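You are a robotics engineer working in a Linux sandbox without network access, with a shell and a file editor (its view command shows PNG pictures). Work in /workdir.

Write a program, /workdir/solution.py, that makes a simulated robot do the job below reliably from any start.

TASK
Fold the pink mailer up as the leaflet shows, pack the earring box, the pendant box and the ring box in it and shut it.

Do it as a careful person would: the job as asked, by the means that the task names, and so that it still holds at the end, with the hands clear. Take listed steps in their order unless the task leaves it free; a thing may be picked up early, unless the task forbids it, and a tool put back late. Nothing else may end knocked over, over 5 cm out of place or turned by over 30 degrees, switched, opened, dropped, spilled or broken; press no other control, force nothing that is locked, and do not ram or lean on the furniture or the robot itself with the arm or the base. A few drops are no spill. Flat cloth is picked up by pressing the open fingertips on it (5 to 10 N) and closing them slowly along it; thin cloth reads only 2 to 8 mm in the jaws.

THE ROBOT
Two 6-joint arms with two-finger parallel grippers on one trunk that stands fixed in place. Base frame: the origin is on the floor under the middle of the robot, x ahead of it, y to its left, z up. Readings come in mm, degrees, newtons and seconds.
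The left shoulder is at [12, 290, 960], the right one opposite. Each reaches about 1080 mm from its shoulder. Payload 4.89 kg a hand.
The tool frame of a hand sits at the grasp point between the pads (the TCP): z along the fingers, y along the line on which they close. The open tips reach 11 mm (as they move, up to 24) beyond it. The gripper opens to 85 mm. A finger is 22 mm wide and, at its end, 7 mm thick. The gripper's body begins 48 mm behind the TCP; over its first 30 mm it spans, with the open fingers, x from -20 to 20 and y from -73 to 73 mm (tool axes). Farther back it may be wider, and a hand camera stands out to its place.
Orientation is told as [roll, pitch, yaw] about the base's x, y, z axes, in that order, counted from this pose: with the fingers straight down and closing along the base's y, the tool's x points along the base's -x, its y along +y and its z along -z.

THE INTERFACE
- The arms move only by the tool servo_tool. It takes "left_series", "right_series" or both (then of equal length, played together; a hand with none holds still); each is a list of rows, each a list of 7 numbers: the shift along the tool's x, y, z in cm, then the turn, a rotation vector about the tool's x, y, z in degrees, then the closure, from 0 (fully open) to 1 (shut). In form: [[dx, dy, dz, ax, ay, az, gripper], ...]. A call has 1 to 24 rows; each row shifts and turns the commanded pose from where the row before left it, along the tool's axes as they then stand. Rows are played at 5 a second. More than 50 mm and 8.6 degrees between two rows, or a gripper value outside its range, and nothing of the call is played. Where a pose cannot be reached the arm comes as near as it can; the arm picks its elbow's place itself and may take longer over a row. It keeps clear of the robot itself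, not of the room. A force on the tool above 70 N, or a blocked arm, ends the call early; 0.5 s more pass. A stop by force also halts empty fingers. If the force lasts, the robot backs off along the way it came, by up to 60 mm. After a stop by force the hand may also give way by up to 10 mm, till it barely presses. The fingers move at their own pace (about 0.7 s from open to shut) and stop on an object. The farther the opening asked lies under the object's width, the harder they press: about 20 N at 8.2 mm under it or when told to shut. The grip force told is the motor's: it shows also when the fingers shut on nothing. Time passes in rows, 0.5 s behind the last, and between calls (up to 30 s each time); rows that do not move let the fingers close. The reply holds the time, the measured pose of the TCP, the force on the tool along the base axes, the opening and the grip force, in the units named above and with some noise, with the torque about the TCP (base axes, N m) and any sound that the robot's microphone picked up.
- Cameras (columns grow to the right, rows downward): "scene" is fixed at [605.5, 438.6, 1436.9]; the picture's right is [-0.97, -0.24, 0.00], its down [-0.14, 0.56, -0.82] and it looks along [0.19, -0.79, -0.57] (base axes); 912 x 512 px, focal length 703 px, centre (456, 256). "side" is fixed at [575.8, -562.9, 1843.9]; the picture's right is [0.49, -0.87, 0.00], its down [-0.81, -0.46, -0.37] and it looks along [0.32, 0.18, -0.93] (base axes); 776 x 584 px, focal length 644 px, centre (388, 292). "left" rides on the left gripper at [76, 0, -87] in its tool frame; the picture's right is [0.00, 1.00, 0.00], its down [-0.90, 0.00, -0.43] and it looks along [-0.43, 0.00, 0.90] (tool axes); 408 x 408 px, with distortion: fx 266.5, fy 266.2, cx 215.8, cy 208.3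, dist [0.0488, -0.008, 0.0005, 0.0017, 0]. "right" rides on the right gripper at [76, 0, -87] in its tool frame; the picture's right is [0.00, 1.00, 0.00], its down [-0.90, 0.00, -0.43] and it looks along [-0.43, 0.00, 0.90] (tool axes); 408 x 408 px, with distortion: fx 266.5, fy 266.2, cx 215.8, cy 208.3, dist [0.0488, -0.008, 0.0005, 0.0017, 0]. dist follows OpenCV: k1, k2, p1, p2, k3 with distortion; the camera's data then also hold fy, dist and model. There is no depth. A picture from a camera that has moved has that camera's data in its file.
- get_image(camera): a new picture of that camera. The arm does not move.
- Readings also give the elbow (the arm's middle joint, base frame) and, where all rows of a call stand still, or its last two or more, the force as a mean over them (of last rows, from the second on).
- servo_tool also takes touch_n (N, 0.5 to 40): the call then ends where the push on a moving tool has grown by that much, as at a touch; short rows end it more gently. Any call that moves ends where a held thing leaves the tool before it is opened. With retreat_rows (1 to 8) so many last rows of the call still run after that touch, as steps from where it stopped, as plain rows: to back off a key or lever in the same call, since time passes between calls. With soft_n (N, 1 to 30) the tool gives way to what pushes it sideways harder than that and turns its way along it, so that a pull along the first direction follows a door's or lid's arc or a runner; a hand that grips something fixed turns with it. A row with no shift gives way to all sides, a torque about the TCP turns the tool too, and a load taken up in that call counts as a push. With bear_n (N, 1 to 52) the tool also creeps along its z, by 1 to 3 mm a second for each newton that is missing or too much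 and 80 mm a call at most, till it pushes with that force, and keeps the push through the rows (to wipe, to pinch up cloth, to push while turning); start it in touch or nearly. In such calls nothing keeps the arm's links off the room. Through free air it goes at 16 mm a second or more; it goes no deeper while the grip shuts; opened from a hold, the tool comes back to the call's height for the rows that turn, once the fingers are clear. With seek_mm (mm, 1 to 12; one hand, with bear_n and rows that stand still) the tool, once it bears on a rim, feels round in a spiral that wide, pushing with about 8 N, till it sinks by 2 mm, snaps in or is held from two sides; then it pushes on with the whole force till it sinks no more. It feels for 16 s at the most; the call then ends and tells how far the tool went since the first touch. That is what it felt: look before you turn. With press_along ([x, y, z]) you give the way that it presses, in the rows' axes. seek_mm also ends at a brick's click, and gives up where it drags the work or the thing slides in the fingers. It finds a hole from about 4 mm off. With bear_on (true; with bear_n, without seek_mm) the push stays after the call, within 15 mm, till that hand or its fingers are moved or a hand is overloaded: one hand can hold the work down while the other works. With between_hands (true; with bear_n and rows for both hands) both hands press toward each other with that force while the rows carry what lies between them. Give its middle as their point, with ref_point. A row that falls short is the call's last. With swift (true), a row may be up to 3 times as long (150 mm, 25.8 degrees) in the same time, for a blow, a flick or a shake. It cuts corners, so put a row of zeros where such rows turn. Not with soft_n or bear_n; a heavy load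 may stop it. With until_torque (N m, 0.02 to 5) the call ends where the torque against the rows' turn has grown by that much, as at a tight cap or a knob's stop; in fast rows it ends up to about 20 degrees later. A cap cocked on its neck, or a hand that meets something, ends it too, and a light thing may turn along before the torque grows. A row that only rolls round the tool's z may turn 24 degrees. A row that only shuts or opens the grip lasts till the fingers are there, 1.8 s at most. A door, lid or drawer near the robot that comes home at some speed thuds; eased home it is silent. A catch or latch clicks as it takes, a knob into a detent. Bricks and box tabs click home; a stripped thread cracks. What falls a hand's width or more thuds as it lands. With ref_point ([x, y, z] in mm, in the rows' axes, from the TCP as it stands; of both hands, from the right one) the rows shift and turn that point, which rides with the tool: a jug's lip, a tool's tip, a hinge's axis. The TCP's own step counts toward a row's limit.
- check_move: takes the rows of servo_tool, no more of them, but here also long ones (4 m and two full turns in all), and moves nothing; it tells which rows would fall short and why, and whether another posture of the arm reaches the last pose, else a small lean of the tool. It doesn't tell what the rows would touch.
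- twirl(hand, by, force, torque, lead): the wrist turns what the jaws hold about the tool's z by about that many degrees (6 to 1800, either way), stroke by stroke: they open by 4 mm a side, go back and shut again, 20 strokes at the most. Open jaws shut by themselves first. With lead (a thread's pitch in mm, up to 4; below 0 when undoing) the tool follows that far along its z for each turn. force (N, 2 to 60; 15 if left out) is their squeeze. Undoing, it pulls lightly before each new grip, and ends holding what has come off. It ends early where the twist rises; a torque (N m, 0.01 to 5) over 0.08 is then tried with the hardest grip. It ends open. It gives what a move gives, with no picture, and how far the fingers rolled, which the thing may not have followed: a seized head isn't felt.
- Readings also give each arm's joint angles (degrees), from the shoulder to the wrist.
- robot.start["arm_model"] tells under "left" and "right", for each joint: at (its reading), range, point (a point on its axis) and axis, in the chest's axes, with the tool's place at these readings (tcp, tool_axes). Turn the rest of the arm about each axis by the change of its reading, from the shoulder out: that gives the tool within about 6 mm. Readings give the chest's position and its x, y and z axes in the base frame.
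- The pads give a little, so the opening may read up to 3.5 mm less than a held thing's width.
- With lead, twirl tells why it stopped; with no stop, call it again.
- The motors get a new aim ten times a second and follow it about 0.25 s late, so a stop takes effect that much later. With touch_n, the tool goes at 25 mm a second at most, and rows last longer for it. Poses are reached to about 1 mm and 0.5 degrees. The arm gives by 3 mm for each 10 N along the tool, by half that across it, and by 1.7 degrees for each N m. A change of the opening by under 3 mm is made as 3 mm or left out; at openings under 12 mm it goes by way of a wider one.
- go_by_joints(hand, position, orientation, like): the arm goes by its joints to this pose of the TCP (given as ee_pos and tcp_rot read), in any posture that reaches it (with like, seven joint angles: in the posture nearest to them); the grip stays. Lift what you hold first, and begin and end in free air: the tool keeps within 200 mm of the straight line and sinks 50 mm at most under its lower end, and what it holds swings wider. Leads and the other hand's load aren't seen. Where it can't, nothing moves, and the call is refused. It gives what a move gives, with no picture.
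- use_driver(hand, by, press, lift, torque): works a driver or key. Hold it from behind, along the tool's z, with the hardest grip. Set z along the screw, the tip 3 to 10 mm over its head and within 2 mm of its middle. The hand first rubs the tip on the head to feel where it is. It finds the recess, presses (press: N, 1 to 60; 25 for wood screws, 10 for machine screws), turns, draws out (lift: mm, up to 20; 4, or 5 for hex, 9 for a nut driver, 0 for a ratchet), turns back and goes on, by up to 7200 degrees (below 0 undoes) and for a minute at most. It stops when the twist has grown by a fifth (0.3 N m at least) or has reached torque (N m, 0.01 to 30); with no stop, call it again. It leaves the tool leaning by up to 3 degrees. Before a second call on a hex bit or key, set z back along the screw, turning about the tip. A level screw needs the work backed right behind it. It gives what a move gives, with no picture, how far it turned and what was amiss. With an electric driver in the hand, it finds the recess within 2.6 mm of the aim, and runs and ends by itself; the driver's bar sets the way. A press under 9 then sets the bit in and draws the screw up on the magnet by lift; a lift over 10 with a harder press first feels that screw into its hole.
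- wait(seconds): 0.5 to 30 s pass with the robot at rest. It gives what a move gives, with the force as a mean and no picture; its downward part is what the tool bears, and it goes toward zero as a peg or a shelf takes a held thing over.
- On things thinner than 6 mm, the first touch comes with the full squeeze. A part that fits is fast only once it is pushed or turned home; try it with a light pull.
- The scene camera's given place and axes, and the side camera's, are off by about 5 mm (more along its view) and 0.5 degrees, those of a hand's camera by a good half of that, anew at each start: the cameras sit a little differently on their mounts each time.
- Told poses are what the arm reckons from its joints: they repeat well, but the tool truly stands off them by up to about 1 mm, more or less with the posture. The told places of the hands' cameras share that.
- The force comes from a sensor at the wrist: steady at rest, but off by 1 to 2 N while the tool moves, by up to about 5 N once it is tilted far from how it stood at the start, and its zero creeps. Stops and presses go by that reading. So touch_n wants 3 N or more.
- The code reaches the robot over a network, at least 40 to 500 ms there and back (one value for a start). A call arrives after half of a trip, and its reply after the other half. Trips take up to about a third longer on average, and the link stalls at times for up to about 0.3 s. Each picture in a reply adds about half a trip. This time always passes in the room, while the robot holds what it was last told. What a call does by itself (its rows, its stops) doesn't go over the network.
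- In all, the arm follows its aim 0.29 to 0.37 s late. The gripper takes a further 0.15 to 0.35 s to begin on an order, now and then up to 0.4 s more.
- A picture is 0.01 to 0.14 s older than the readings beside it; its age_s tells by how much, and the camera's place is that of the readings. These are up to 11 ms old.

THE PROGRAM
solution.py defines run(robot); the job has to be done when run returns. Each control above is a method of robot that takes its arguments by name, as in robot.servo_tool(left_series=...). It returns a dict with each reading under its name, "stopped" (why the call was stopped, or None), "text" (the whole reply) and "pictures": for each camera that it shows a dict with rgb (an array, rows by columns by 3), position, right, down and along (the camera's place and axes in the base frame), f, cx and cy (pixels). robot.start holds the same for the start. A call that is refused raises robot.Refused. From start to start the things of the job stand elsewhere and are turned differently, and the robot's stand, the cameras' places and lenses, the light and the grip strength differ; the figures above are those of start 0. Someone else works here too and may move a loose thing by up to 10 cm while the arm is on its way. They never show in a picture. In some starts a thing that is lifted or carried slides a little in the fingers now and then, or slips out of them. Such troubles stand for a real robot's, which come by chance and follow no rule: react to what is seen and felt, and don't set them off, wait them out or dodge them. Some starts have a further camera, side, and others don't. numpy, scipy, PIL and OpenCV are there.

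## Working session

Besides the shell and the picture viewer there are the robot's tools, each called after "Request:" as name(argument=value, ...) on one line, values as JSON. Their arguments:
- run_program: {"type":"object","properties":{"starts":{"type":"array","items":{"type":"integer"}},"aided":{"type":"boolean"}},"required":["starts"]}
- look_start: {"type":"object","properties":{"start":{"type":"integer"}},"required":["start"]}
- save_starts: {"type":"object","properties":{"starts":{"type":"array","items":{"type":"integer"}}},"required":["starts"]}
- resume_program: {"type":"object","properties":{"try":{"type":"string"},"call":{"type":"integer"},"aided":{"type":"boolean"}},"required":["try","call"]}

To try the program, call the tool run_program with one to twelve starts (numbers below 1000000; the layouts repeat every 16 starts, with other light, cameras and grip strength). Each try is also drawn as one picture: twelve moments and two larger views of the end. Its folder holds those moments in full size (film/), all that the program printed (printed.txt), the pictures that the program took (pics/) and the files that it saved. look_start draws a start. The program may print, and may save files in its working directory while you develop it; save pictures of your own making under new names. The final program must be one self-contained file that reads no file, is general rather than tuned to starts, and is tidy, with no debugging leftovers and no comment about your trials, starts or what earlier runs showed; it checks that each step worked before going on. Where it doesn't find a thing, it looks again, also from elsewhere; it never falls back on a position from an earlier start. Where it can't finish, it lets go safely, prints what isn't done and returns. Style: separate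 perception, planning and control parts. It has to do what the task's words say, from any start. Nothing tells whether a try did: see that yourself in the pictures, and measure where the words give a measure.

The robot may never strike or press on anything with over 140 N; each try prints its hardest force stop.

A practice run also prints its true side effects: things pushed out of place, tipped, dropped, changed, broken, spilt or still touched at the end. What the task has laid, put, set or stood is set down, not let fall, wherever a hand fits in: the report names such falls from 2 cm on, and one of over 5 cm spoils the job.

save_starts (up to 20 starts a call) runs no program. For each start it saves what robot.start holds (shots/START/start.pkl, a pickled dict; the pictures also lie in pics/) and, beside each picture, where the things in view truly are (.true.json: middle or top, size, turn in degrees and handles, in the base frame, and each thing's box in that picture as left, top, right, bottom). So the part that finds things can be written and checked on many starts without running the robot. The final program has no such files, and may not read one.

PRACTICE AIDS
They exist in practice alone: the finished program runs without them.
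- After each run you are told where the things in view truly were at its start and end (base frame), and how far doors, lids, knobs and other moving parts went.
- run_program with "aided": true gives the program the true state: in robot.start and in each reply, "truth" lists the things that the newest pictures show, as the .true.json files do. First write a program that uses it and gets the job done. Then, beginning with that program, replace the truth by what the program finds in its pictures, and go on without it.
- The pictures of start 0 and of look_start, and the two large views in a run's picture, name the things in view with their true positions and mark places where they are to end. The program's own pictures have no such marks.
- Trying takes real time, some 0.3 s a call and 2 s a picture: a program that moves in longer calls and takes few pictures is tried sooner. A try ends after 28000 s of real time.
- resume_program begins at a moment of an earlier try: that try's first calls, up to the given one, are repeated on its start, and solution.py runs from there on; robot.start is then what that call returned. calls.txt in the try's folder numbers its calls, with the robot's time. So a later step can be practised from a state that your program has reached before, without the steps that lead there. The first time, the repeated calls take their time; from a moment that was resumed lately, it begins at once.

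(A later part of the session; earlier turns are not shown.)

Request:
run_program(starts=[104,105,106,107,108,109,110,111], aided=false)

```text
start 104: the program ran to its end; ended at 968 s after 443 calls; force stops 0; side effects: none; picture: runs/089_start104/film.png
truly, at the start (base frame, mm): pink mailer middle [792.0, -363.0, 741.0], turned -82.0 degrees; earring box middle [796.0, -102.0, 750.0], turned -94.0 degrees; pink mailer inside top [796.0, -363.0, 743.0], turned -82.0 degrees; pendant box middle [707.0, -109.0, 749.0], turned 142.0 degrees; ring box middle [884.0, -113.0, 752.0], turned -23.0 degrees; polish jar middle [705.0, 15.0, 760.0], turned -90.0 degrees; cleaner bottle middle [705.0, -42.0, 773.0], turned -90.0 degrees; pink mailer right front ear middle [735.0, -473.0, 741.0], turned to -0.0 degrees (shut 90.0, open 0.0); wax stick middle [763.0, 15.0, 763.0], turned -90.0 degrees; pink mailer front wall middle [720.0, -373.0, 741.0], turned to 0.0 degrees (shut 90.0, open 0.0); ear back tin middle [767.0, -42.0, 760.0], turned -90.0 degrees; dusting brush middle [815.0, 15.0, 772.0], turned -90.0 degrees; pink mailer right outer wall middle [807.0, -470.0, 741.0], turned to -0.0 degrees (shut 90.0, open 0.0); pink mailer right wall top middle [811.0, -497.0, 741.0], turned to -0.0 degrees (shut 90.0, open 0.0); pink mailer right inner wall middle [814.0, -523.0, 741.0], turned to 0.0 degrees (shut 90.0, open 0.0); pink mailer left front ear middle [707.0, -273.0, 741.0], turned to -0.0 degrees (shut 90.0, open 0.0)
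truly, at the end (base frame, mm): pink mailer middle [656.0, -338.0, 741.0], turned -92.0 degrees; earring box middle [658.0, -377.0, 753.0], turned -93.0 degrees; pink mailer inside top [660.0, -338.0, 743.0], turned -92.0 degrees; pendant box middle [659.0, -292.0, 752.0], turned 88.0 degrees; ring box middle [657.0, -331.0, 755.0], turned -3.0 degrees; pink mailer right wall top middle [652.0, -418.0, 789.0], turned to 92.5 degrees (shut 90.0, open 0.0); pink mailer right lid wing middle [653.0, -409.0, 770.0], turned to 92.3 degrees (shut 90.0, open 0.0); pink mailer right front ear middle [624.0, -417.0, 764.0], turned to 89.4 degrees (shut 90.0, open 0.0); pink mailer right outer wall middle [652.0, -422.0, 766.0], turned to 89.4 degrees (shut 90.0, open 0.0); pink mailer right inner wall middle [652.0, -415.0, 766.0], turned to 86.6 degrees (shut 90.0, open 0.0); pink mailer right back ear middle [680.0, -419.0, 764.0], turned to 89.4 degrees (shut 90.0, open 0.0); pink mailer lid middle [656.0, -338.0, 787.0], turned to 91.4 degrees (shut 90.0, open 0.0); pink mailer front wall middle [606.0, -336.0, 765.0], turned to 89.2 degrees (shut 90.0, open 0.0); pink mailer tuck flap middle [609.0, -337.0, 765.0], turned to 88.1 degrees (shut 90.0, open 0.0); pink mailer back wall middle [704.0, -340.0, 766.0], turned to 91.3 degrees (shut 90.0, open 0.0); pink mailer left wall top middle [659.0, -258.0, 790.0], turned to 85.6 degrees (shut 90.0, open 0.0)
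truly, parts that move: pink mailer right front ear turns from 90 (shut) to 0 (open) degrees: -0 at the start, -0 to 171.4 on the way, 89.4 at the end; pink mailer front wall turns from 90 (shut) to 0 (open) degrees: 0 at the start, 0 to 92.9 on the way, 89.2 at the end; pink mailer right outer wall turns from 90 (shut) to 0 (open) degrees: -0 at the start, -0 to 90.5 on the way, 89.4 at the end; pink mailer right wall top turns from 90 (shut) to 0 (open) degrees: -0 at the start, -0 to 99.1 on the way, 92.5 at the end; pink mailer right inner wall turns from 90 (shut) to 0 (open) degrees: 0 at the start, 0 to 108.2 on the way, 86.6 at the end; pink mailer left front ear turns from 90 (shut) to 0 (open) degrees: -0 at the start, -0 to 170 on the way, 89.4 at the end; pink mailer right back ear turns from 90 (shut) to 0 (open) degrees: 0 at the start, 0 to 168.4 on the way, 89.4 at the end; pink mailer back wall turns from 90 (shut) to 0 (open) degrees: -0 at the start, -0.1 to 92.9 on the way, 91.3 at the end
The mailer is folded, packed and shut.

start 105: the program ran to its end; ended at 978 s after 427 calls; force stops 0; side effects: none; picture: runs/089_start105/film.png
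truly, at the start (base frame, mm): pink mailer middle [815.0, -434.0, 741.0], turned 24.0 degrees; earring box middle [657.0, -176.0, 750.0], turned 178.0 degrees; pink mailer inside top [814.0, -431.0, 743.0], turned 24.0 degrees; pendant box middle [774.0, -144.0, 749.0], turned 0.0 degrees; ring box middle [918.0, -210.0, 752.0], turned 170.0 degrees; pink mailer left inner wall middle [668.0, -500.0, 741.0], turned to 0.0 degrees (shut 90.0, open 0.0); pink mailer left wall top middle [692.0, -489.0, 741.0], turned to -0.0 degrees (shut 90.0, open 0.0); pink mailer left outer wall middle [717.0, -478.0, 741.0], turned to -0.0 degrees (shut 90.0, open 0.0); pink mailer left front ear middle [752.0, -541.0, 741.0], turned to -0.0 degrees (shut 90.0, open 0.0); pink mailer left back ear middle [694.0, -410.0, 741.0], turned to 0.0 degrees (shut 90.0, open 0.0); cleaner bottle middle [705.0, -42.0, 773.0], turned -90.0 degrees; polish jar middle [705.0, 15.0, 760.0], turned -90.0 degrees; pink mailer left lid wing middle [675.0, -338.0, 741.0], turned to 0.0 degrees (shut 90.0, open 0.0); wax stick middle [763.0, 15.0, 763.0], turned -90.0 degrees; ear back tin middle [767.0, -42.0, 760.0], turned -90.0 degrees; pink mailer front wall middle [845.0, -501.0, 741.0], turned to 0.0 degrees (shut 90.0, open 0.0)
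truly, at the end (base frame, mm): pink mailer middle [656.0, -345.0, 741.0], turned -90.0 degrees; earring box middle [658.0, -386.0, 753.0], turned -180.0 degrees; pink mailer inside top [660.0, -345.0, 743.0], turned -90.0 degrees; pendant box middle [657.0, -300.0, 752.0], turned -90.0 degrees; ring box middle [659.0, -339.0, 755.0], turned -180.0 degrees; pink mailer right wall top middle [655.0, -425.0, 789.0], turned to 92.4 degrees (shut 90.0, open 0.0); pink mailer right lid wing middle [656.0, -417.0, 770.0], turned to 88.6 degrees (shut 90.0, open 0.0); pink mailer right front ear middle [627.0, -425.0, 764.0], turned to 89.4 degrees (shut 90.0, open 0.0); pink mailer right outer wall middle [655.0, -428.0, 766.0], turned to 89.4 degrees (shut 90.0, open 0.0); pink mailer right inner wall middle [655.0, -421.0, 766.0], turned to 86.7 degrees (shut 90.0, open 0.0); pink mailer right back ear middle [683.0, -425.0, 764.0], turned to 89.4 degrees (shut 90.0, open 0.0); pink mailer lid middle [656.0, -345.0, 787.0], turned to 91.4 degrees (shut 90.0, open 0.0); pink mailer front wall middle [606.0, -345.0, 765.0], turned to 89.2 degrees (shut 90.0, open 0.0); pink mailer tuck flap middle [609.0, -345.0, 765.0], turned to 88.0 degrees (shut 90.0, open 0.0); pink mailer back wall middle [704.0, -345.0, 766.0], turned to 91.2 degrees (shut 90.0, open 0.0); pink mailer left wall top middle [656.0, -265.0, 790.0], turned to 88.0 degrees (shut 90.0, open 0.0)
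truly, parts that move: pink mailer left inner wall turns from 90 (shut) to 0 (open) degrees: 0 at the start, -0.2 to 110.1 on the way, 91.2 at the end; pink mailer left wall top turns from 90 (shut) to 0 (open) degrees: -0 at the start, -0.3 to 99 on the way, 88 at the end; pink mailer left outer wall turns from 90 (shut) to 0 (open) degrees: -0 at the start, -0.2 to 90.6 on the way, 89.4 at the end; pink mailer left front ear turns from 90 (shut) to 0 (open) degrees: -0 at the start, -0 to 170.1 on the way, 89.4 at the end; pink mailer left back ear turns from 90 (shut) to 0 (open) degrees: 0 at the start, 0 to 169.9 on the way, 89.4 at the end; pink mailer left lid wing turns from 90 (shut) to 0 (open) degrees: 0 at the start, 0 to 168.2 on the way, 90.1 at the end; pink mailer front wall turns from 90 (shut) to 0 (open) degrees: 0 at the start, 0 to 92.9 on the way, 89.2 at the end; pink mailer back wall turns from 90 (shut) to 0 (open) degrees: -0 at the start, -0.1 to 92.9 on the way, 91.2 at the end
The mailer is folded, packed and shut.

start 106: the program ran to its end; ended at 1045 s after 429 calls; force stops 0; side effects: none; picture: runs/089_start106/film.png
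truly, at the start (base frame, mm): pink mailer middle [824.0, -372.0, 741.0], turned -81.0 degrees; earring box middle [682.0, -153.0, 750.0], turned -24.0 degrees; pink mailer inside top [828.0, -371.0, 743.0], turned -81.0 degrees; pendant box middle [790.0, -98.0, 749.0], turned 107.0 degrees; ring box middle [917.0, -176.0, 752.0], turned -19.0 degrees; cleaner bottle middle [705.0, -42.0, 773.0], turned -90.0 degrees; polish jar middle [705.0, 15.0, 760.0], turned -90.0 degrees; wax stick middle [763.0, 15.0, 763.0], turned -90.0 degrees; ear back tin middle [767.0, -42.0, 760.0], turned -90.0 degrees; pink mailer right front ear middle [770.0, -483.0, 741.0], turned to -0.0 degrees (shut 90.0, open 0.0); dusting brush middle [815.0, 15.0, 772.0], turned -90.0 degrees; pink mailer front wall middle [752.0, -383.0, 741.0], turned to 0.0 degrees (shut 90.0, open 0.0); buffing block middle [843.0, -42.0, 758.0], turned -90.0 degrees; pink mailer right outer wall middle [841.0, -478.0, 741.0], turned to -0.0 degrees (shut 90.0, open 0.0); pink mailer right wall top middle [846.0, -505.0, 741.0], turned to -0.0 degrees (shut 90.0, open 0.0); pink mailer right inner wall middle [850.0, -531.0, 741.0], turned to 0.0 degrees (shut 90.0, open 0.0)
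truly, at the end (base frame, mm): pink mailer middle [658.0, -342.0, 741.0], turned -91.0 degrees; earring box middle [659.0, -382.0, 753.0], turned -1.0 degrees; pink mailer inside top [662.0, -342.0, 743.0], turned -91.0 degrees; pendant box middle [661.0, -298.0, 752.0], turned 88.0 degrees; ring box middle [661.0, -337.0, 755.0], turned -2.0 degrees; pink mailer right wall top middle [656.0, -423.0, 789.0], turned to 91.8 degrees (shut 90.0, open 0.0); pink mailer right lid wing middle [657.0, -414.0, 770.0], turned to 91.1 degrees (shut 90.0, open 0.0); pink mailer right front ear middle [628.0, -422.0, 764.0], turned to 89.4 degrees (shut 90.0, open 0.0); pink mailer right outer wall middle [656.0, -426.0, 766.0], turned to 89.4 degrees (shut 90.0, open 0.0); pink mailer right inner wall middle [657.0, -419.0, 766.0], turned to 87.4 degrees (shut 90.0, open 0.0); pink mailer right back ear middle [684.0, -423.0, 764.0], turned to 89.4 degrees (shut 90.0, open 0.0); pink mailer lid middle [659.0, -342.0, 787.0], turned to 91.4 degrees (shut 90.0, open 0.0); pink mailer front wall middle [609.0, -341.0, 765.0], turned to 89.2 degrees (shut 90.0, open 0.0); pink mailer tuck flap middle [612.0, -342.0, 765.0], turned to 88.1 degrees (shut 90.0, open 0.0); pink mailer back wall middle [706.0, -343.0, 766.0], turned to 91.3 degrees (shut 90.0, open 0.0); pink mailer left wall top middle [660.0, -262.0, 789.0], turned to 91.4 degrees (shut 90.0, open 0.0)
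truly, parts that move: pink mailer right front ear turns from 90 (shut) to 0 (open) degrees: -0 at the start, -0 to 171.3 on the way, 89.4 at the end; pink mailer front wall turns from 90 (shut) to 0 (open) degrees: 0 at the start, 0 to 92.9 on the way, 89.2 at the end; pink mailer right outer wall turns from 90 (shut) to 0 (open) degrees: -0 at the start, -0.1 to 90.5 on the way, 89.4 at the end; pink mailer right wall top turns from 90 (shut) to 0 (open) degrees: -0 at the start, -0 to 99 on the way, 91.8 at the end; pink mailer right inner wall turns from 90 (shut) to 0 (open) degrees: 0 at the start, 0 to 109.4 on the way, 87.4 at the end; pink mailer left front ear turns from 90 (shut) to 0 (open) degrees: -0 at the start, -0 to 168.8 on the way, 89.4 at the end; pink mailer left outer wall turns from 90 (shut) to 0 (open) degrees: -0 at the start, -0.1 to 90.5 on the way, 89.4 at the end; pink mailer back wall turns from 90 (shut) to 0 (open) degrees: -0 at the start, -0.2 to 92.9 on the way, 91.3 at the end
The mailer is folded, packed and shut.

start 107: the program ran to its end; ended at 968 s after 434 calls; force stops 0; side effects: none; picture: runs/089_start107/film.png
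truly, at the start (base frame, mm): pink mailer middle [766.0, -498.0, 741.0], turned -97.0 degrees; earring box middle [728.0, -214.0, 750.0], turned -16.0 degrees; pink mailer inside top [770.0, -498.0, 743.0], turned -97.0 degrees; pendant box middle [920.0, -274.0, 749.0], turned -124.0 degrees; ring box middle [683.0, -298.0, 752.0], turned -28.0 degrees; polish jar middle [755.0, -85.0, 760.0], turned -90.0 degrees; cleaner bottle middle [755.0, -142.0, 773.0], turned -90.0 degrees; pink mailer front wall middle [694.0, -489.0, 741.0], turned to 0.0 degrees (shut 90.0, open 0.0); pink mailer right front ear middle [684.0, -589.0, 741.0], turned to -0.0 degrees (shut 90.0, open 0.0); pink mailer left front ear middle [707.0, -389.0, 741.0], turned to -0.0 degrees (shut 90.0, open 0.0); wax stick middle [813.0, -85.0, 763.0], turned -90.0 degrees; ear back tin middle [817.0, -142.0, 760.0], turned -90.0 degrees; dusting brush middle [865.0, -85.0, 772.0], turned -90.0 degrees
truly, at the end (base frame, mm): pink mailer middle [704.0, -342.0, 741.0], turned -90.0 degrees; earring box middle [706.0, -381.0, 753.0], turned 0.0 degrees; pink mailer inside top [708.0, -342.0, 743.0], turned -90.0 degrees; pendant box middle [705.0, -296.0, 752.0], turned -90.0 degrees; ring box middle [705.0, -336.0, 755.0], turned 0.0 degrees; pink mailer right wall top middle [704.0, -422.0, 790.0], turned to 89.0 degrees (shut 90.0, open 0.0); pink mailer right front ear middle [676.0, -422.0, 764.0], turned to 89.4 degrees (shut 90.0, open 0.0); pink mailer right lid wing middle [705.0, -413.0, 770.0], turned to 92.6 degrees (shut 90.0, open 0.0); pink mailer right outer wall middle [704.0, -426.0, 766.0], turned to 89.4 degrees (shut 90.0, open 0.0); pink mailer right inner wall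 middle [704.0, -419.0, 766.0], turned to 90.2 degrees (shut 90.0, open 0.0); pink mailer right back ear middle [732.0, -422.0, 764.0], turned to 89.4 degrees (shut 90.0, open 0.0); pink mailer lid middle [705.0, -342.0, 787.0], turned to 91.4 degrees (shut 90.0, open 0.0); pink mailer front wall middle [655.0, -342.0, 765.0], turned to 89.3 degrees (shut 90.0, open 0.0); pink mailer tuck flap middle [658.0, -343.0, 765.0], turned to 88.0 degrees (shut 90.0, open 0.0); pink mailer back wall middle [753.0, -342.0, 766.0], turned to 91.2 degrees (shut 90.0, open 0.0); pink mailer left wall top middle [704.0, -262.0, 790.0], turned to 90.0 degrees (shut 90.0, open 0.0)
truly, parts that move: pink mailer front wall turns from 90 (shut) to 0 (open) degrees: 0 at the start, 0 to 92.9 on the way, 89.3 at the end; pink mailer right front ear turns from 90 (shut) to 0 (open) degrees: -0 at the start, -0 to 169.2 on the way, 89.4 at the end; pink mailer left front ear turns from 90 (shut) to 0 (open) degrees: -0 at the start, -0 to 167.6 on the way, 89.4 at the end; pink mailer right wall top turns from 90 (shut) to 0 (open) degrees: -0 at the start, -0 to 99 on the way, 89 at the end; pink mailer right inner wall turns from 90 (shut) to 0 (open) degrees: 0 at the start, 0 to 109.2 on the way, 90.2 at the end; pink mailer right outer wall turns from 90 (shut) to 0 (open) degrees: -0 at the start, -0.2 to 90.5 on the way, 89.4 at the end; pink mailer right back ear turns from 90 (shut) to 0 (open) degrees: 0 at the start, 0 to 168.7 on the way, 89.4 at the end; pink mailer back wall turns from 90 (shut) to 0 (open) degrees: -0 at the start, -0.1 to 92.9 on the way, 91.2 at the end
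The mailer is folded, packed and shut.

start 108: the program ran to its end; ended at 1043 s after 465 calls; force stops 0; side effects: none; picture: runs/089_start108/film.png
truly, at the start (base frame, mm): pink mailer middle [877.0, -329.0, 741.0], turned 166.0 degrees; earring box middle [714.0, -191.0, 750.0], turned 22.0 degrees; pink mailer inside top [876.0, -333.0, 743.0], turned 166.0 degrees; pendant box middle [818.0, -124.0, 749.0], turned -25.0 degrees; ring box middle [949.0, -179.0, 752.0], turned 178.0 degrees; pink mailer right lid wing middle [756.0, -449.0, 741.0], turned to 0.0 degrees (shut 90.0, open 0.0); polish jar middle [755.0, 15.0, 760.0], turned -90.0 degrees; pink mailer right back ear middle [762.0, -375.0, 741.0], turned to 0.0 degrees (shut 90.0, open 0.0); pink mailer right inner wall middle [720.0, -291.0, 741.0], turned to 0.0 degrees (shut 90.0, open 0.0); cleaner bottle middle [755.0, -42.0, 773.0], turned -90.0 degrees; pink mailer right wall top middle [746.0, -297.0, 741.0], turned to -0.0 degrees (shut 90.0, open 0.0); pink mailer right outer wall middle [773.0, -304.0, 741.0], turned to -0.0 degrees (shut 90.0, open 0.0); wax stick middle [813.0, 15.0, 763.0], turned -90.0 degrees; pink mailer lid middle [843.0, -469.0, 741.0], turned to -0.0 degrees (shut 90.0, open 0.0); pink mailer tuck flap middle [827.0, -535.0, 741.0], turned to -0.0 degrees (shut 90.0, open 0.0); ear back tin middle [817.0, -42.0, 760.0], turned -90.0 degrees
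truly, at the end (base frame, mm): pink mailer middle [706.0, -331.0, 741.0], turned -91.0 degrees; earring box middle [708.0, -370.0, 753.0], turned -1.0 degrees; pink mailer inside top [710.0, -331.0, 743.0], turned -91.0 degrees; pendant box middle [709.0, -286.0, 752.0], turned -91.0 degrees; ring box middle [708.0, -325.0, 755.0], turned 179.0 degrees; pink mailer right wall top middle [704.0, -411.0, 789.0], turned to 92.4 degrees (shut 90.0, open 0.0); pink mailer right lid wing middle [705.0, -402.0, 770.0], turned to 93.4 degrees (shut 90.0, open 0.0); pink mailer right front ear middle [676.0, -410.0, 764.0], turned to 89.4 degrees (shut 90.0, open 0.0); pink mailer right outer wall middle [704.0, -414.0, 766.0], turned to 89.4 degrees (shut 90.0, open 0.0); pink mailer right inner wall middle [704.0, -407.0, 766.0], turned to 86.7 degrees (shut 90.0, open 0.0); pink mailer right back ear middle [732.0, -411.0, 764.0], turned to 89.4 degrees (shut 90.0, open 0.0); pink mailer lid middle [706.0, -331.0, 787.0], turned to 91.4 degrees (shut 90.0, open 0.0); pink mailer front wall middle [656.0, -330.0, 765.0], turned to 89.2 degrees (shut 90.0, open 0.0); pink mailer tuck flap middle [659.0, -330.0, 765.0], turned to 88.0 degrees (shut 90.0, open 0.0); pink mailer back wall middle [754.0, -332.0, 766.0], turned to 91.3 degrees (shut 90.0, open 0.0); pink mailer left wall top middle [707.0, -251.0, 789.0], turned to 91.0 degrees (shut 90.0, open 0.0)
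truly, parts that move: pink mailer right lid wing turns from 90 (shut) to 0 (open) degrees: 0 at the start, -0.3 to 164.4 on the way, 93.4 at the end; pink mailer right back ear turns from 90 (shut) to 0 (open) degrees: 0 at the start, 0 to 169.4 on the way, 89.4 at the end; pink mailer right inner wall turns from 90 (shut) to 0 (open) degrees: 0 at the start, 0 to 109.2 on the way, 86.7 at the end; pink mailer right wall top turns from 90 (shut) to 0 (open) degrees: -0 at the start, -0.1 to 99.1 on the way, 92.4 at the end; pink mailer right outer wall turns from 90 (shut) to 0 (open) degrees: -0 at the start, -0 to 90.5 on the way, 89.4 at the end; pink mailer lid turns from 90 (shut) to 0 (open) degrees: -0 at the start, -8.1 to 91.5 on the way, 91.4 at the end; pink mailer tuck flap turns from 90 (shut) to 0 (open) degrees: -0 at the start, -0 to 127.6 on the way, 88 at the end; pink mailer back wall turns from 90 (shut) to 0 (open) degrees: -0 at the start, -0.2 to 92.9 on the way, 91.3 at the end
The mailer is folded, packed and shut.

start 109: the program ran to its end; ended at 1041 s after 459 calls; force stops 0; side effects: none; picture: runs/089_start109/film.png
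truly, at the start (base frame, mm): pink mailer middle [819.0, -430.0, 741.0], turned 169.0 degrees; earring box middle [720.0, -255.0, 750.0], turned -18.0 degrees; pink mailer inside top [818.0, -434.0, 743.0], turned 169.0 degrees; pendant box middle [832.0, -173.0, 749.0], turned 124.0 degrees; ring box middle [869.0, -259.0, 752.0], turned 164.0 degrees; pink mailer right lid wing middle [704.0, -557.0, 741.0], turned to 0.0 degrees (shut 90.0, open 0.0); cleaner bottle middle [705.0, -92.0, 773.0], turned -90.0 degrees; polish jar middle [705.0, -35.0, 760.0], turned -90.0 degrees; pink mailer right back ear middle [707.0, -482.0, 741.0], turned to 0.0 degrees (shut 90.0, open 0.0); wax stick middle [763.0, -35.0, 763.0], turned -90.0 degrees; pink mailer right inner wall middle [660.0, -400.0, 741.0], turned to 0.0 degrees (shut 90.0, open 0.0); ear back tin middle [767.0, -92.0, 760.0], turned -90.0 degrees; pink mailer right wall top middle [686.0, -405.0, 741.0], turned to -0.0 degrees (shut 90.0, open 0.0); pink mailer tuck flap middle [779.0, -639.0, 741.0], turned to -0.0 degrees (shut 90.0, open 0.0); pink mailer right outer wall middle [713.0, -410.0, 741.0], turned to -0.0 degrees (shut 90.0, open 0.0); dusting brush middle [815.0, -35.0, 772.0], turned -90.0 degrees
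truly, at the end (base frame, mm): pink mailer middle [658.0, -337.0, 741.0], turned -90.0 degrees; earring box middle [659.0, -378.0, 753.0], turned 0.0 degrees; pink mailer inside top [662.0, -337.0, 743.0], turned -90.0 degrees; pendant box middle [660.0, -294.0, 752.0], turned 90.0 degrees; ring box middle [660.0, -333.0, 755.0], turned 180.0 degrees; pink mailer right wall top middle [658.0, -418.0, 789.0], turned to 92.4 degrees (shut 90.0, open 0.0); pink mailer right lid wing middle [659.0, -409.0, 770.0], turned to 92.8 degrees (shut 90.0, open 0.0); pink mailer right front ear middle [630.0, -417.0, 764.0], turned to 89.4 degrees (shut 90.0, open 0.0); pink mailer right outer wall middle [658.0, -421.0, 766.0], turned to 89.4 degrees (shut 90.0, open 0.0); pink mailer right inner wall middle [658.0, -414.0, 766.0], turned to 86.8 degrees (shut 90.0, open 0.0); pink mailer right back ear middle [686.0, -418.0, 764.0], turned to 89.4 degrees (shut 90.0, open 0.0); pink mailer lid middle [659.0, -337.0, 787.0], turned to 91.4 degrees (shut 90.0, open 0.0); pink mailer front wall middle [609.0, -337.0, 765.0], turned to 89.2 degrees (shut 90.0, open 0.0); pink mailer tuck flap middle [612.0, -338.0, 765.0], turned to 88.0 degrees (shut 90.0, open 0.0); pink mailer back wall middle [707.0, -337.0, 766.0], turned to 91.3 degrees (shut 90.0, open 0.0); pink mailer left wall top middle [658.0, -257.0, 790.0], turned to 88.2 degrees (shut 90.0, open 0.0)
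truly, parts that move: pink mailer right lid wing turns from 90 (shut) to 0 (open) degrees: 0 at the start, -1.4 to 162.8 on the way, 92.8 at the end; pink mailer right back ear turns from 90 (shut) to 0 (open) degrees: 0 at the start, 0 to 169.9 on the way, 89.4 at the end; pink mailer right inner wall turns from 90 (shut) to 0 (open) degrees: 0 at the start, 0 to 110.3 on the way, 86.8 at the end; pink mailer right wall top turns from 90 (shut) to 0 (open) degrees: -0 at the start, -0 to 98.9 on the way, 92.4 at the end; pink mailer tuck flap turns from 90 (shut) to 0 (open) degrees: -0 at the start, -0 to 126.3 on the way, 88 at the end; pink mailer right outer wall turns from 90 (shut) to 0 (open) degrees: -0 at the start, -0.1 to 90.5 on the way, 89.4 at the end; pink mailer lid turns from 90 (shut) to 0 (open) degrees: -0 at the start, -8.5 to 91.4 on the way, 91.4 at the end; pink mailer back wall turns from 90 (shut) to 0 (open) degrees: -0 at the start, -0.1 to 92.9 on the way, 91.3 at the end
The mailer is folded, packed and shut.

start 110: the program ran to its end; ended at 1023 s after 441 calls; force stops 0; side effects: none; picture: runs/089_start110/film.png
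truly, at the start (base frame, mm): pink mailer middle [774.0, -475.0, 741.0], turned -58.0 degrees; earring box middle [727.0, -208.0, 750.0], turned 83.0 degrees; pink mailer inside top [778.0, -473.0, 743.0], turned -58.0 degrees; pendant box middle [806.0, -156.0, 749.0], turned -95.0 degrees; ring box middle [944.0, -263.0, 752.0], turned 167.0 degrees; cleaner bottle middle [705.0, -92.0, 773.0], turned -90.0 degrees; polish jar middle [705.0, -35.0, 760.0], turned -90.0 degrees; wax stick middle [763.0, -35.0, 763.0], turned -90.0 degrees; ear back tin middle [767.0, -92.0, 760.0], turned -90.0 degrees; pink mailer left front ear middle [660.0, -427.0, 741.0], turned to -0.0 degrees (shut 90.0, open 0.0); dusting brush middle [815.0, -35.0, 772.0], turned -90.0 degrees; buffing block middle [843.0, -92.0, 758.0], turned -90.0 degrees; pink mailer front wall middle [712.0, -513.0, 741.0], turned to 0.0 degrees (shut 90.0, open 0.0); pink mailer left inner wall middle [689.0, -338.0, 741.0], turned to 0.0 degrees (shut 90.0, open 0.0); pink mailer left wall top middle [703.0, -360.0, 741.0], turned to -0.0 degrees (shut 90.0, open 0.0); pink mailer left outer wall middle [718.0, -383.0, 741.0], turned to -0.0 degrees (shut 90.0, open 0.0)
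truly, at the end (base frame, mm): pink mailer middle [655.0, -340.0, 741.0], turned -91.0 degrees; earring box middle [657.0, -383.0, 753.0], turned 89.0 degrees; pink mailer inside top [659.0, -340.0, 743.0], turned -91.0 degrees; pendant box middle [656.0, -292.0, 752.0], turned -90.0 degrees; ring box middle [655.0, -335.0, 755.0], turned 179.0 degrees; pink mailer right wall top middle [654.0, -420.0, 789.0], turned to 92.4 degrees (shut 90.0, open 0.0); pink mailer right lid wing middle [655.0, -412.0, 770.0], turned to 88.6 degrees (shut 90.0, open 0.0); pink mailer right front ear middle [626.0, -420.0, 764.0], turned to 89.4 degrees (shut 90.0, open 0.0); pink mailer right outer wall middle [654.0, -424.0, 766.0], turned to 89.4 degrees (shut 90.0, open 0.0); pink mailer right inner wall middle [654.0, -416.0, 766.0], turned to 86.7 degrees (shut 90.0, open 0.0); pink mailer right back ear middle [682.0, -420.0, 764.0], turned to 89.4 degrees (shut 90.0, open 0.0); pink mailer lid middle [655.0, -340.0, 787.0], turned to 91.4 degrees (shut 90.0, open 0.0); pink mailer front wall middle [606.0, -340.0, 765.0], turned to 89.2 degrees (shut 90.0, open 0.0); pink mailer tuck flap middle [609.0, -340.0, 765.0], turned to 88.0 degrees (shut 90.0, open 0.0); pink mailer back wall middle [703.0, -341.0, 766.0], turned to 91.2 degrees (shut 90.0, open 0.0); pink mailer left wall top middle [656.0, -260.0, 790.0], turned to 89.4 degrees (shut 90.0, open 0.0)
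truly, parts that move: pink mailer left front ear turns from 90 (shut) to 0 (open) degrees: -0 at the start, -0 to 170.1 on the way, 89.4 at the end; pink mailer front wall turns from 90 (shut) to 0 (open) degrees: 0 at the start, 0 to 92.9 on the way, 89.2 at the end; pink mailer left inner wall turns from 90 (shut) to 0 (open) degrees: 0 at the start, -0.2 to 110.7 on the way, 89.8 at the end; pink mailer left wall top turns from 90 (shut) to 0 (open) degrees: -0 at the start, -0.3 to 99.1 on the way, 89.4 at the end; pink mailer left outer wall turns from 90 (shut) to 0 (open) degrees: -0 at the start, -0.2 to 90.6 on the way, 89.4 at the end; pink mailer right front ear turns from 90 (shut) to 0 (open) degrees: -0 at the start, -0 to 170.2 on the way, 89.4 at the end; pink mailer right outer wall turns from 90 (shut) to 0 (open) degrees: -0 at the start, -0.1 to 90.5 on the way, 89.4 at the end; pink mailer right wall top turns from 90 (shut) to 0 (open) degrees: -0 at the start, -0 to 99 on the way, 92.4 at the end
The mailer is folded, packed and shut.

start 111: the program ran to its end; ended at 927 s after 444 calls; force stops 0; side effects: none; picture: runs/089_start111/film.png
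truly, at the start (base frame, mm): pink mailer middle [822.0, -468.0, 741.0], turned -78.0 degrees; earring box middle [765.0, -229.0, 750.0], turned 81.0 degrees; pink mailer inside top [826.0, -468.0, 743.0], turned -78.0 degrees; pendant box middle [652.0, -259.0, 749.0], turned 36.0 degrees; ring box middle [845.0, -223.0, 752.0], turned -31.0 degrees; polish jar middle [705.0, -85.0, 760.0], turned -90.0 degrees; pink mailer left front ear middle [731.0, -385.0, 741.0], turned to -0.0 degrees (shut 90.0, open 0.0); cleaner bottle middle [705.0, -142.0, 773.0], turned -90.0 degrees; pink mailer front wall middle [751.0, -484.0, 741.0], turned to 0.0 degrees (shut 90.0, open 0.0); wax stick middle [763.0, -85.0, 763.0], turned -90.0 degrees; ear back tin middle [767.0, -142.0, 760.0], turned -90.0 degrees; dusting brush middle [815.0, -85.0, 772.0], turned -90.0 degrees; pink mailer left outer wall middle [799.0, -363.0, 741.0], turned to -0.0 degrees (shut 90.0, open 0.0); pink mailer left wall top middle [793.0, -337.0, 741.0], turned to -0.0 degrees (shut 90.0, open 0.0); pink mailer right front ear middle [774.0, -582.0, 741.0], turned to -0.0 degrees (shut 90.0, open 0.0); pink mailer left inner wall middle [788.0, -311.0, 741.0], turned to 0.0 degrees (shut 90.0, open 0.0)
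truly, at the end (base frame, mm): pink mailer middle [656.0, -342.0, 741.0], turned -93.0 degrees; earring box middle [656.0, -381.0, 753.0], turned 87.0 degrees; pink mailer inside top [660.0, -343.0, 743.0], turned -93.0 degrees; pendant box middle [660.0, -297.0, 752.0], turned 86.0 degrees; ring box middle [657.0, -336.0, 755.0], turned -3.0 degrees; pink mailer right wall top middle [652.0, -423.0, 790.0], turned to 89.6 degrees (shut 90.0, open 0.0); pink mailer right lid wing middle [653.0, -415.0, 770.0], turned to 89.0 degrees (shut 90.0, open 0.0); pink mailer right front ear middle [623.0, -421.0, 764.0], turned to 89.4 degrees (shut 90.0, open 0.0); pink mailer right outer wall middle [652.0, -426.0, 766.0], turned to 89.4 degrees (shut 90.0, open 0.0); pink mailer right inner wall middle [652.0, -419.0, 766.0], turned to 89.5 degrees (shut 90.0, open 0.0); pink mailer right back ear middle [679.0, -424.0, 764.0], turned to 89.4 degrees (shut 90.0, open 0.0); pink mailer lid middle [657.0, -342.0, 787.0], turned to 91.4 degrees (shut 90.0, open 0.0); pink mailer front wall middle [607.0, -340.0, 765.0], turned to 89.3 degrees (shut 90.0, open 0.0); pink mailer tuck flap middle [610.0, -340.0, 765.0], turned to 88.0 degrees (shut 90.0, open 0.0); pink mailer back wall middle [705.0, -345.0, 766.0], turned to 91.2 degrees (shut 90.0, open 0.0); pink mailer left wall top middle [661.0, -262.0, 790.0], turned to 88.8 degrees (shut 90.0, open 0.0)
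truly, parts that move: pink mailer left front ear turns from 90 (shut) to 0 (open) degrees: -0 at the start, -0 to 170.1 on the way, 89.4 at the end; pink mailer front wall turns from 90 (shut) to 0 (open) degrees: 0 at the start, 0 to 92.9 on the way, 89.3 at the end; pink mailer left outer wall turns from 90 (shut) to 0 (open) degrees: -0 at the start, -0.1 to 90.6 on the way, 89.4 at the end; pink mailer left wall top turns from 90 (shut) to 0 (open) degrees: -0 at the start, -0 to 98.9 on the way, 88.8 at the end; pink mailer right front ear turns from 90 (shut) to 0 (open) degrees: -0 at the start, -0 to 169.6 on the way, 89.4 at the end; pink mailer left inner wall turns from 90 (shut) to 0 (open) degrees: 0 at the start, 0 to 109.1 on the way, 90.3 at the end; pink mailer right wall top turns from 90 (shut) to 0 (open) degrees: -0 at the start, -0 to 99 on the way, 89.6 at the end; pink mailer right inner wall turns from 90 (shut) to 0 (open) degrees: 0 at the start, 0 to 109.3 on the way, 89.5 at the end
The mailer is folded, packed and shut.
```

View /workdir/runs/089_start104/film.png

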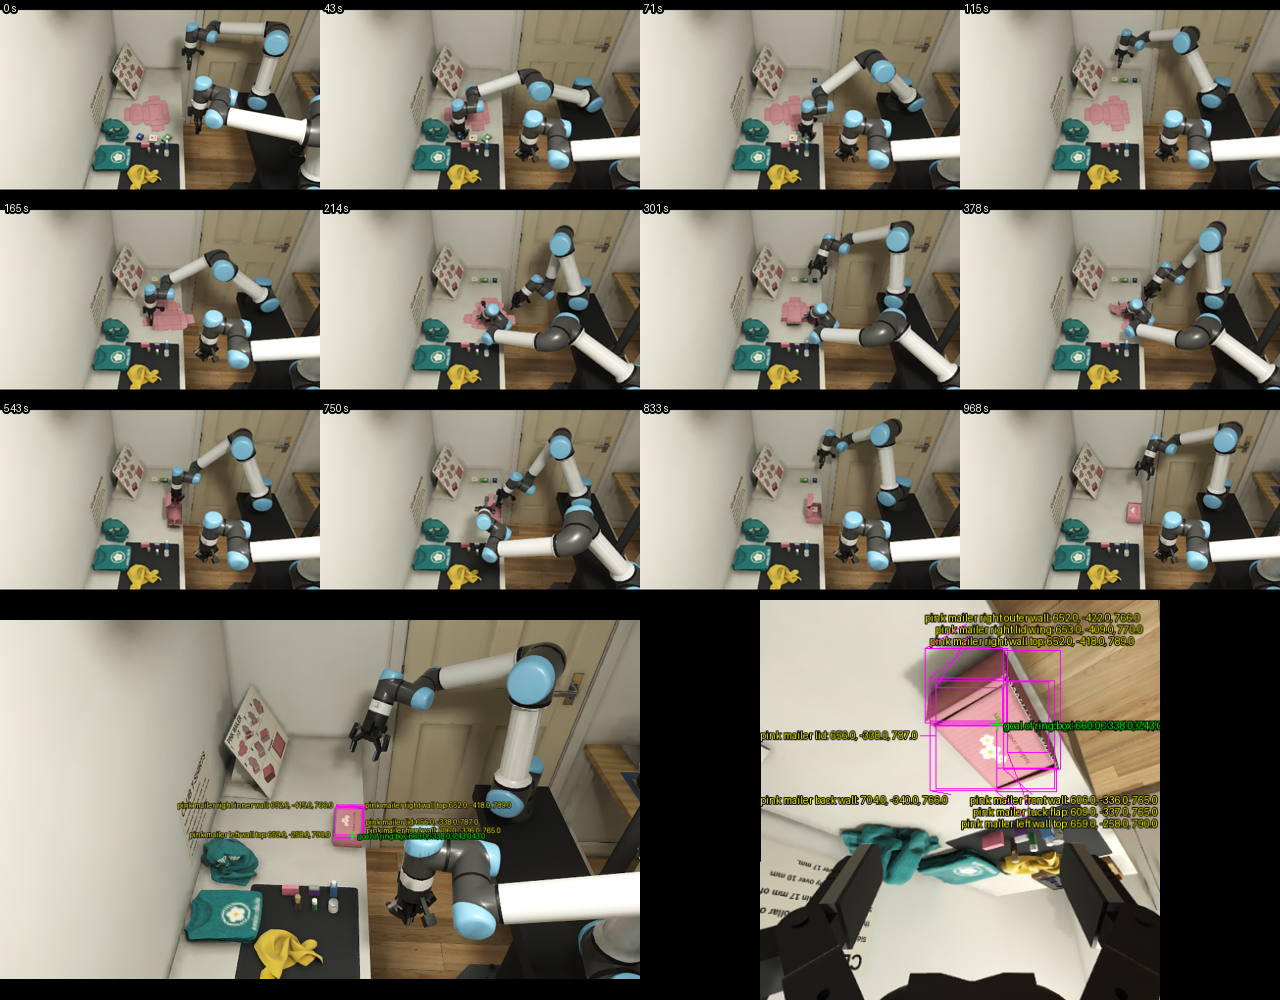

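```bash
cd /workdir; cp solution.py final_089.py; cp -r parts parts_089; ls runs/089_start104 runs/089_start104/film; head -5 runs/089_start104/calls.txt
```

```text
runs/089_start104:
calls.txt
film
film.png
pics
printed.txt
solution.py

runs/089_start104/film:
00_0s.png
01_43s.png
02_71s.png
03_115s.png
04_165s.png
05_214s.png
06_301s.png
07_378s.png
08_543s.png
09_750s.png
10_833s.png
11_968s.png
1 3.0 s servo_tool
2 5.3 s servo_tool
3 5.3 s get_image
4 7.7 s servo_tool
5 7.8 s get_image
```

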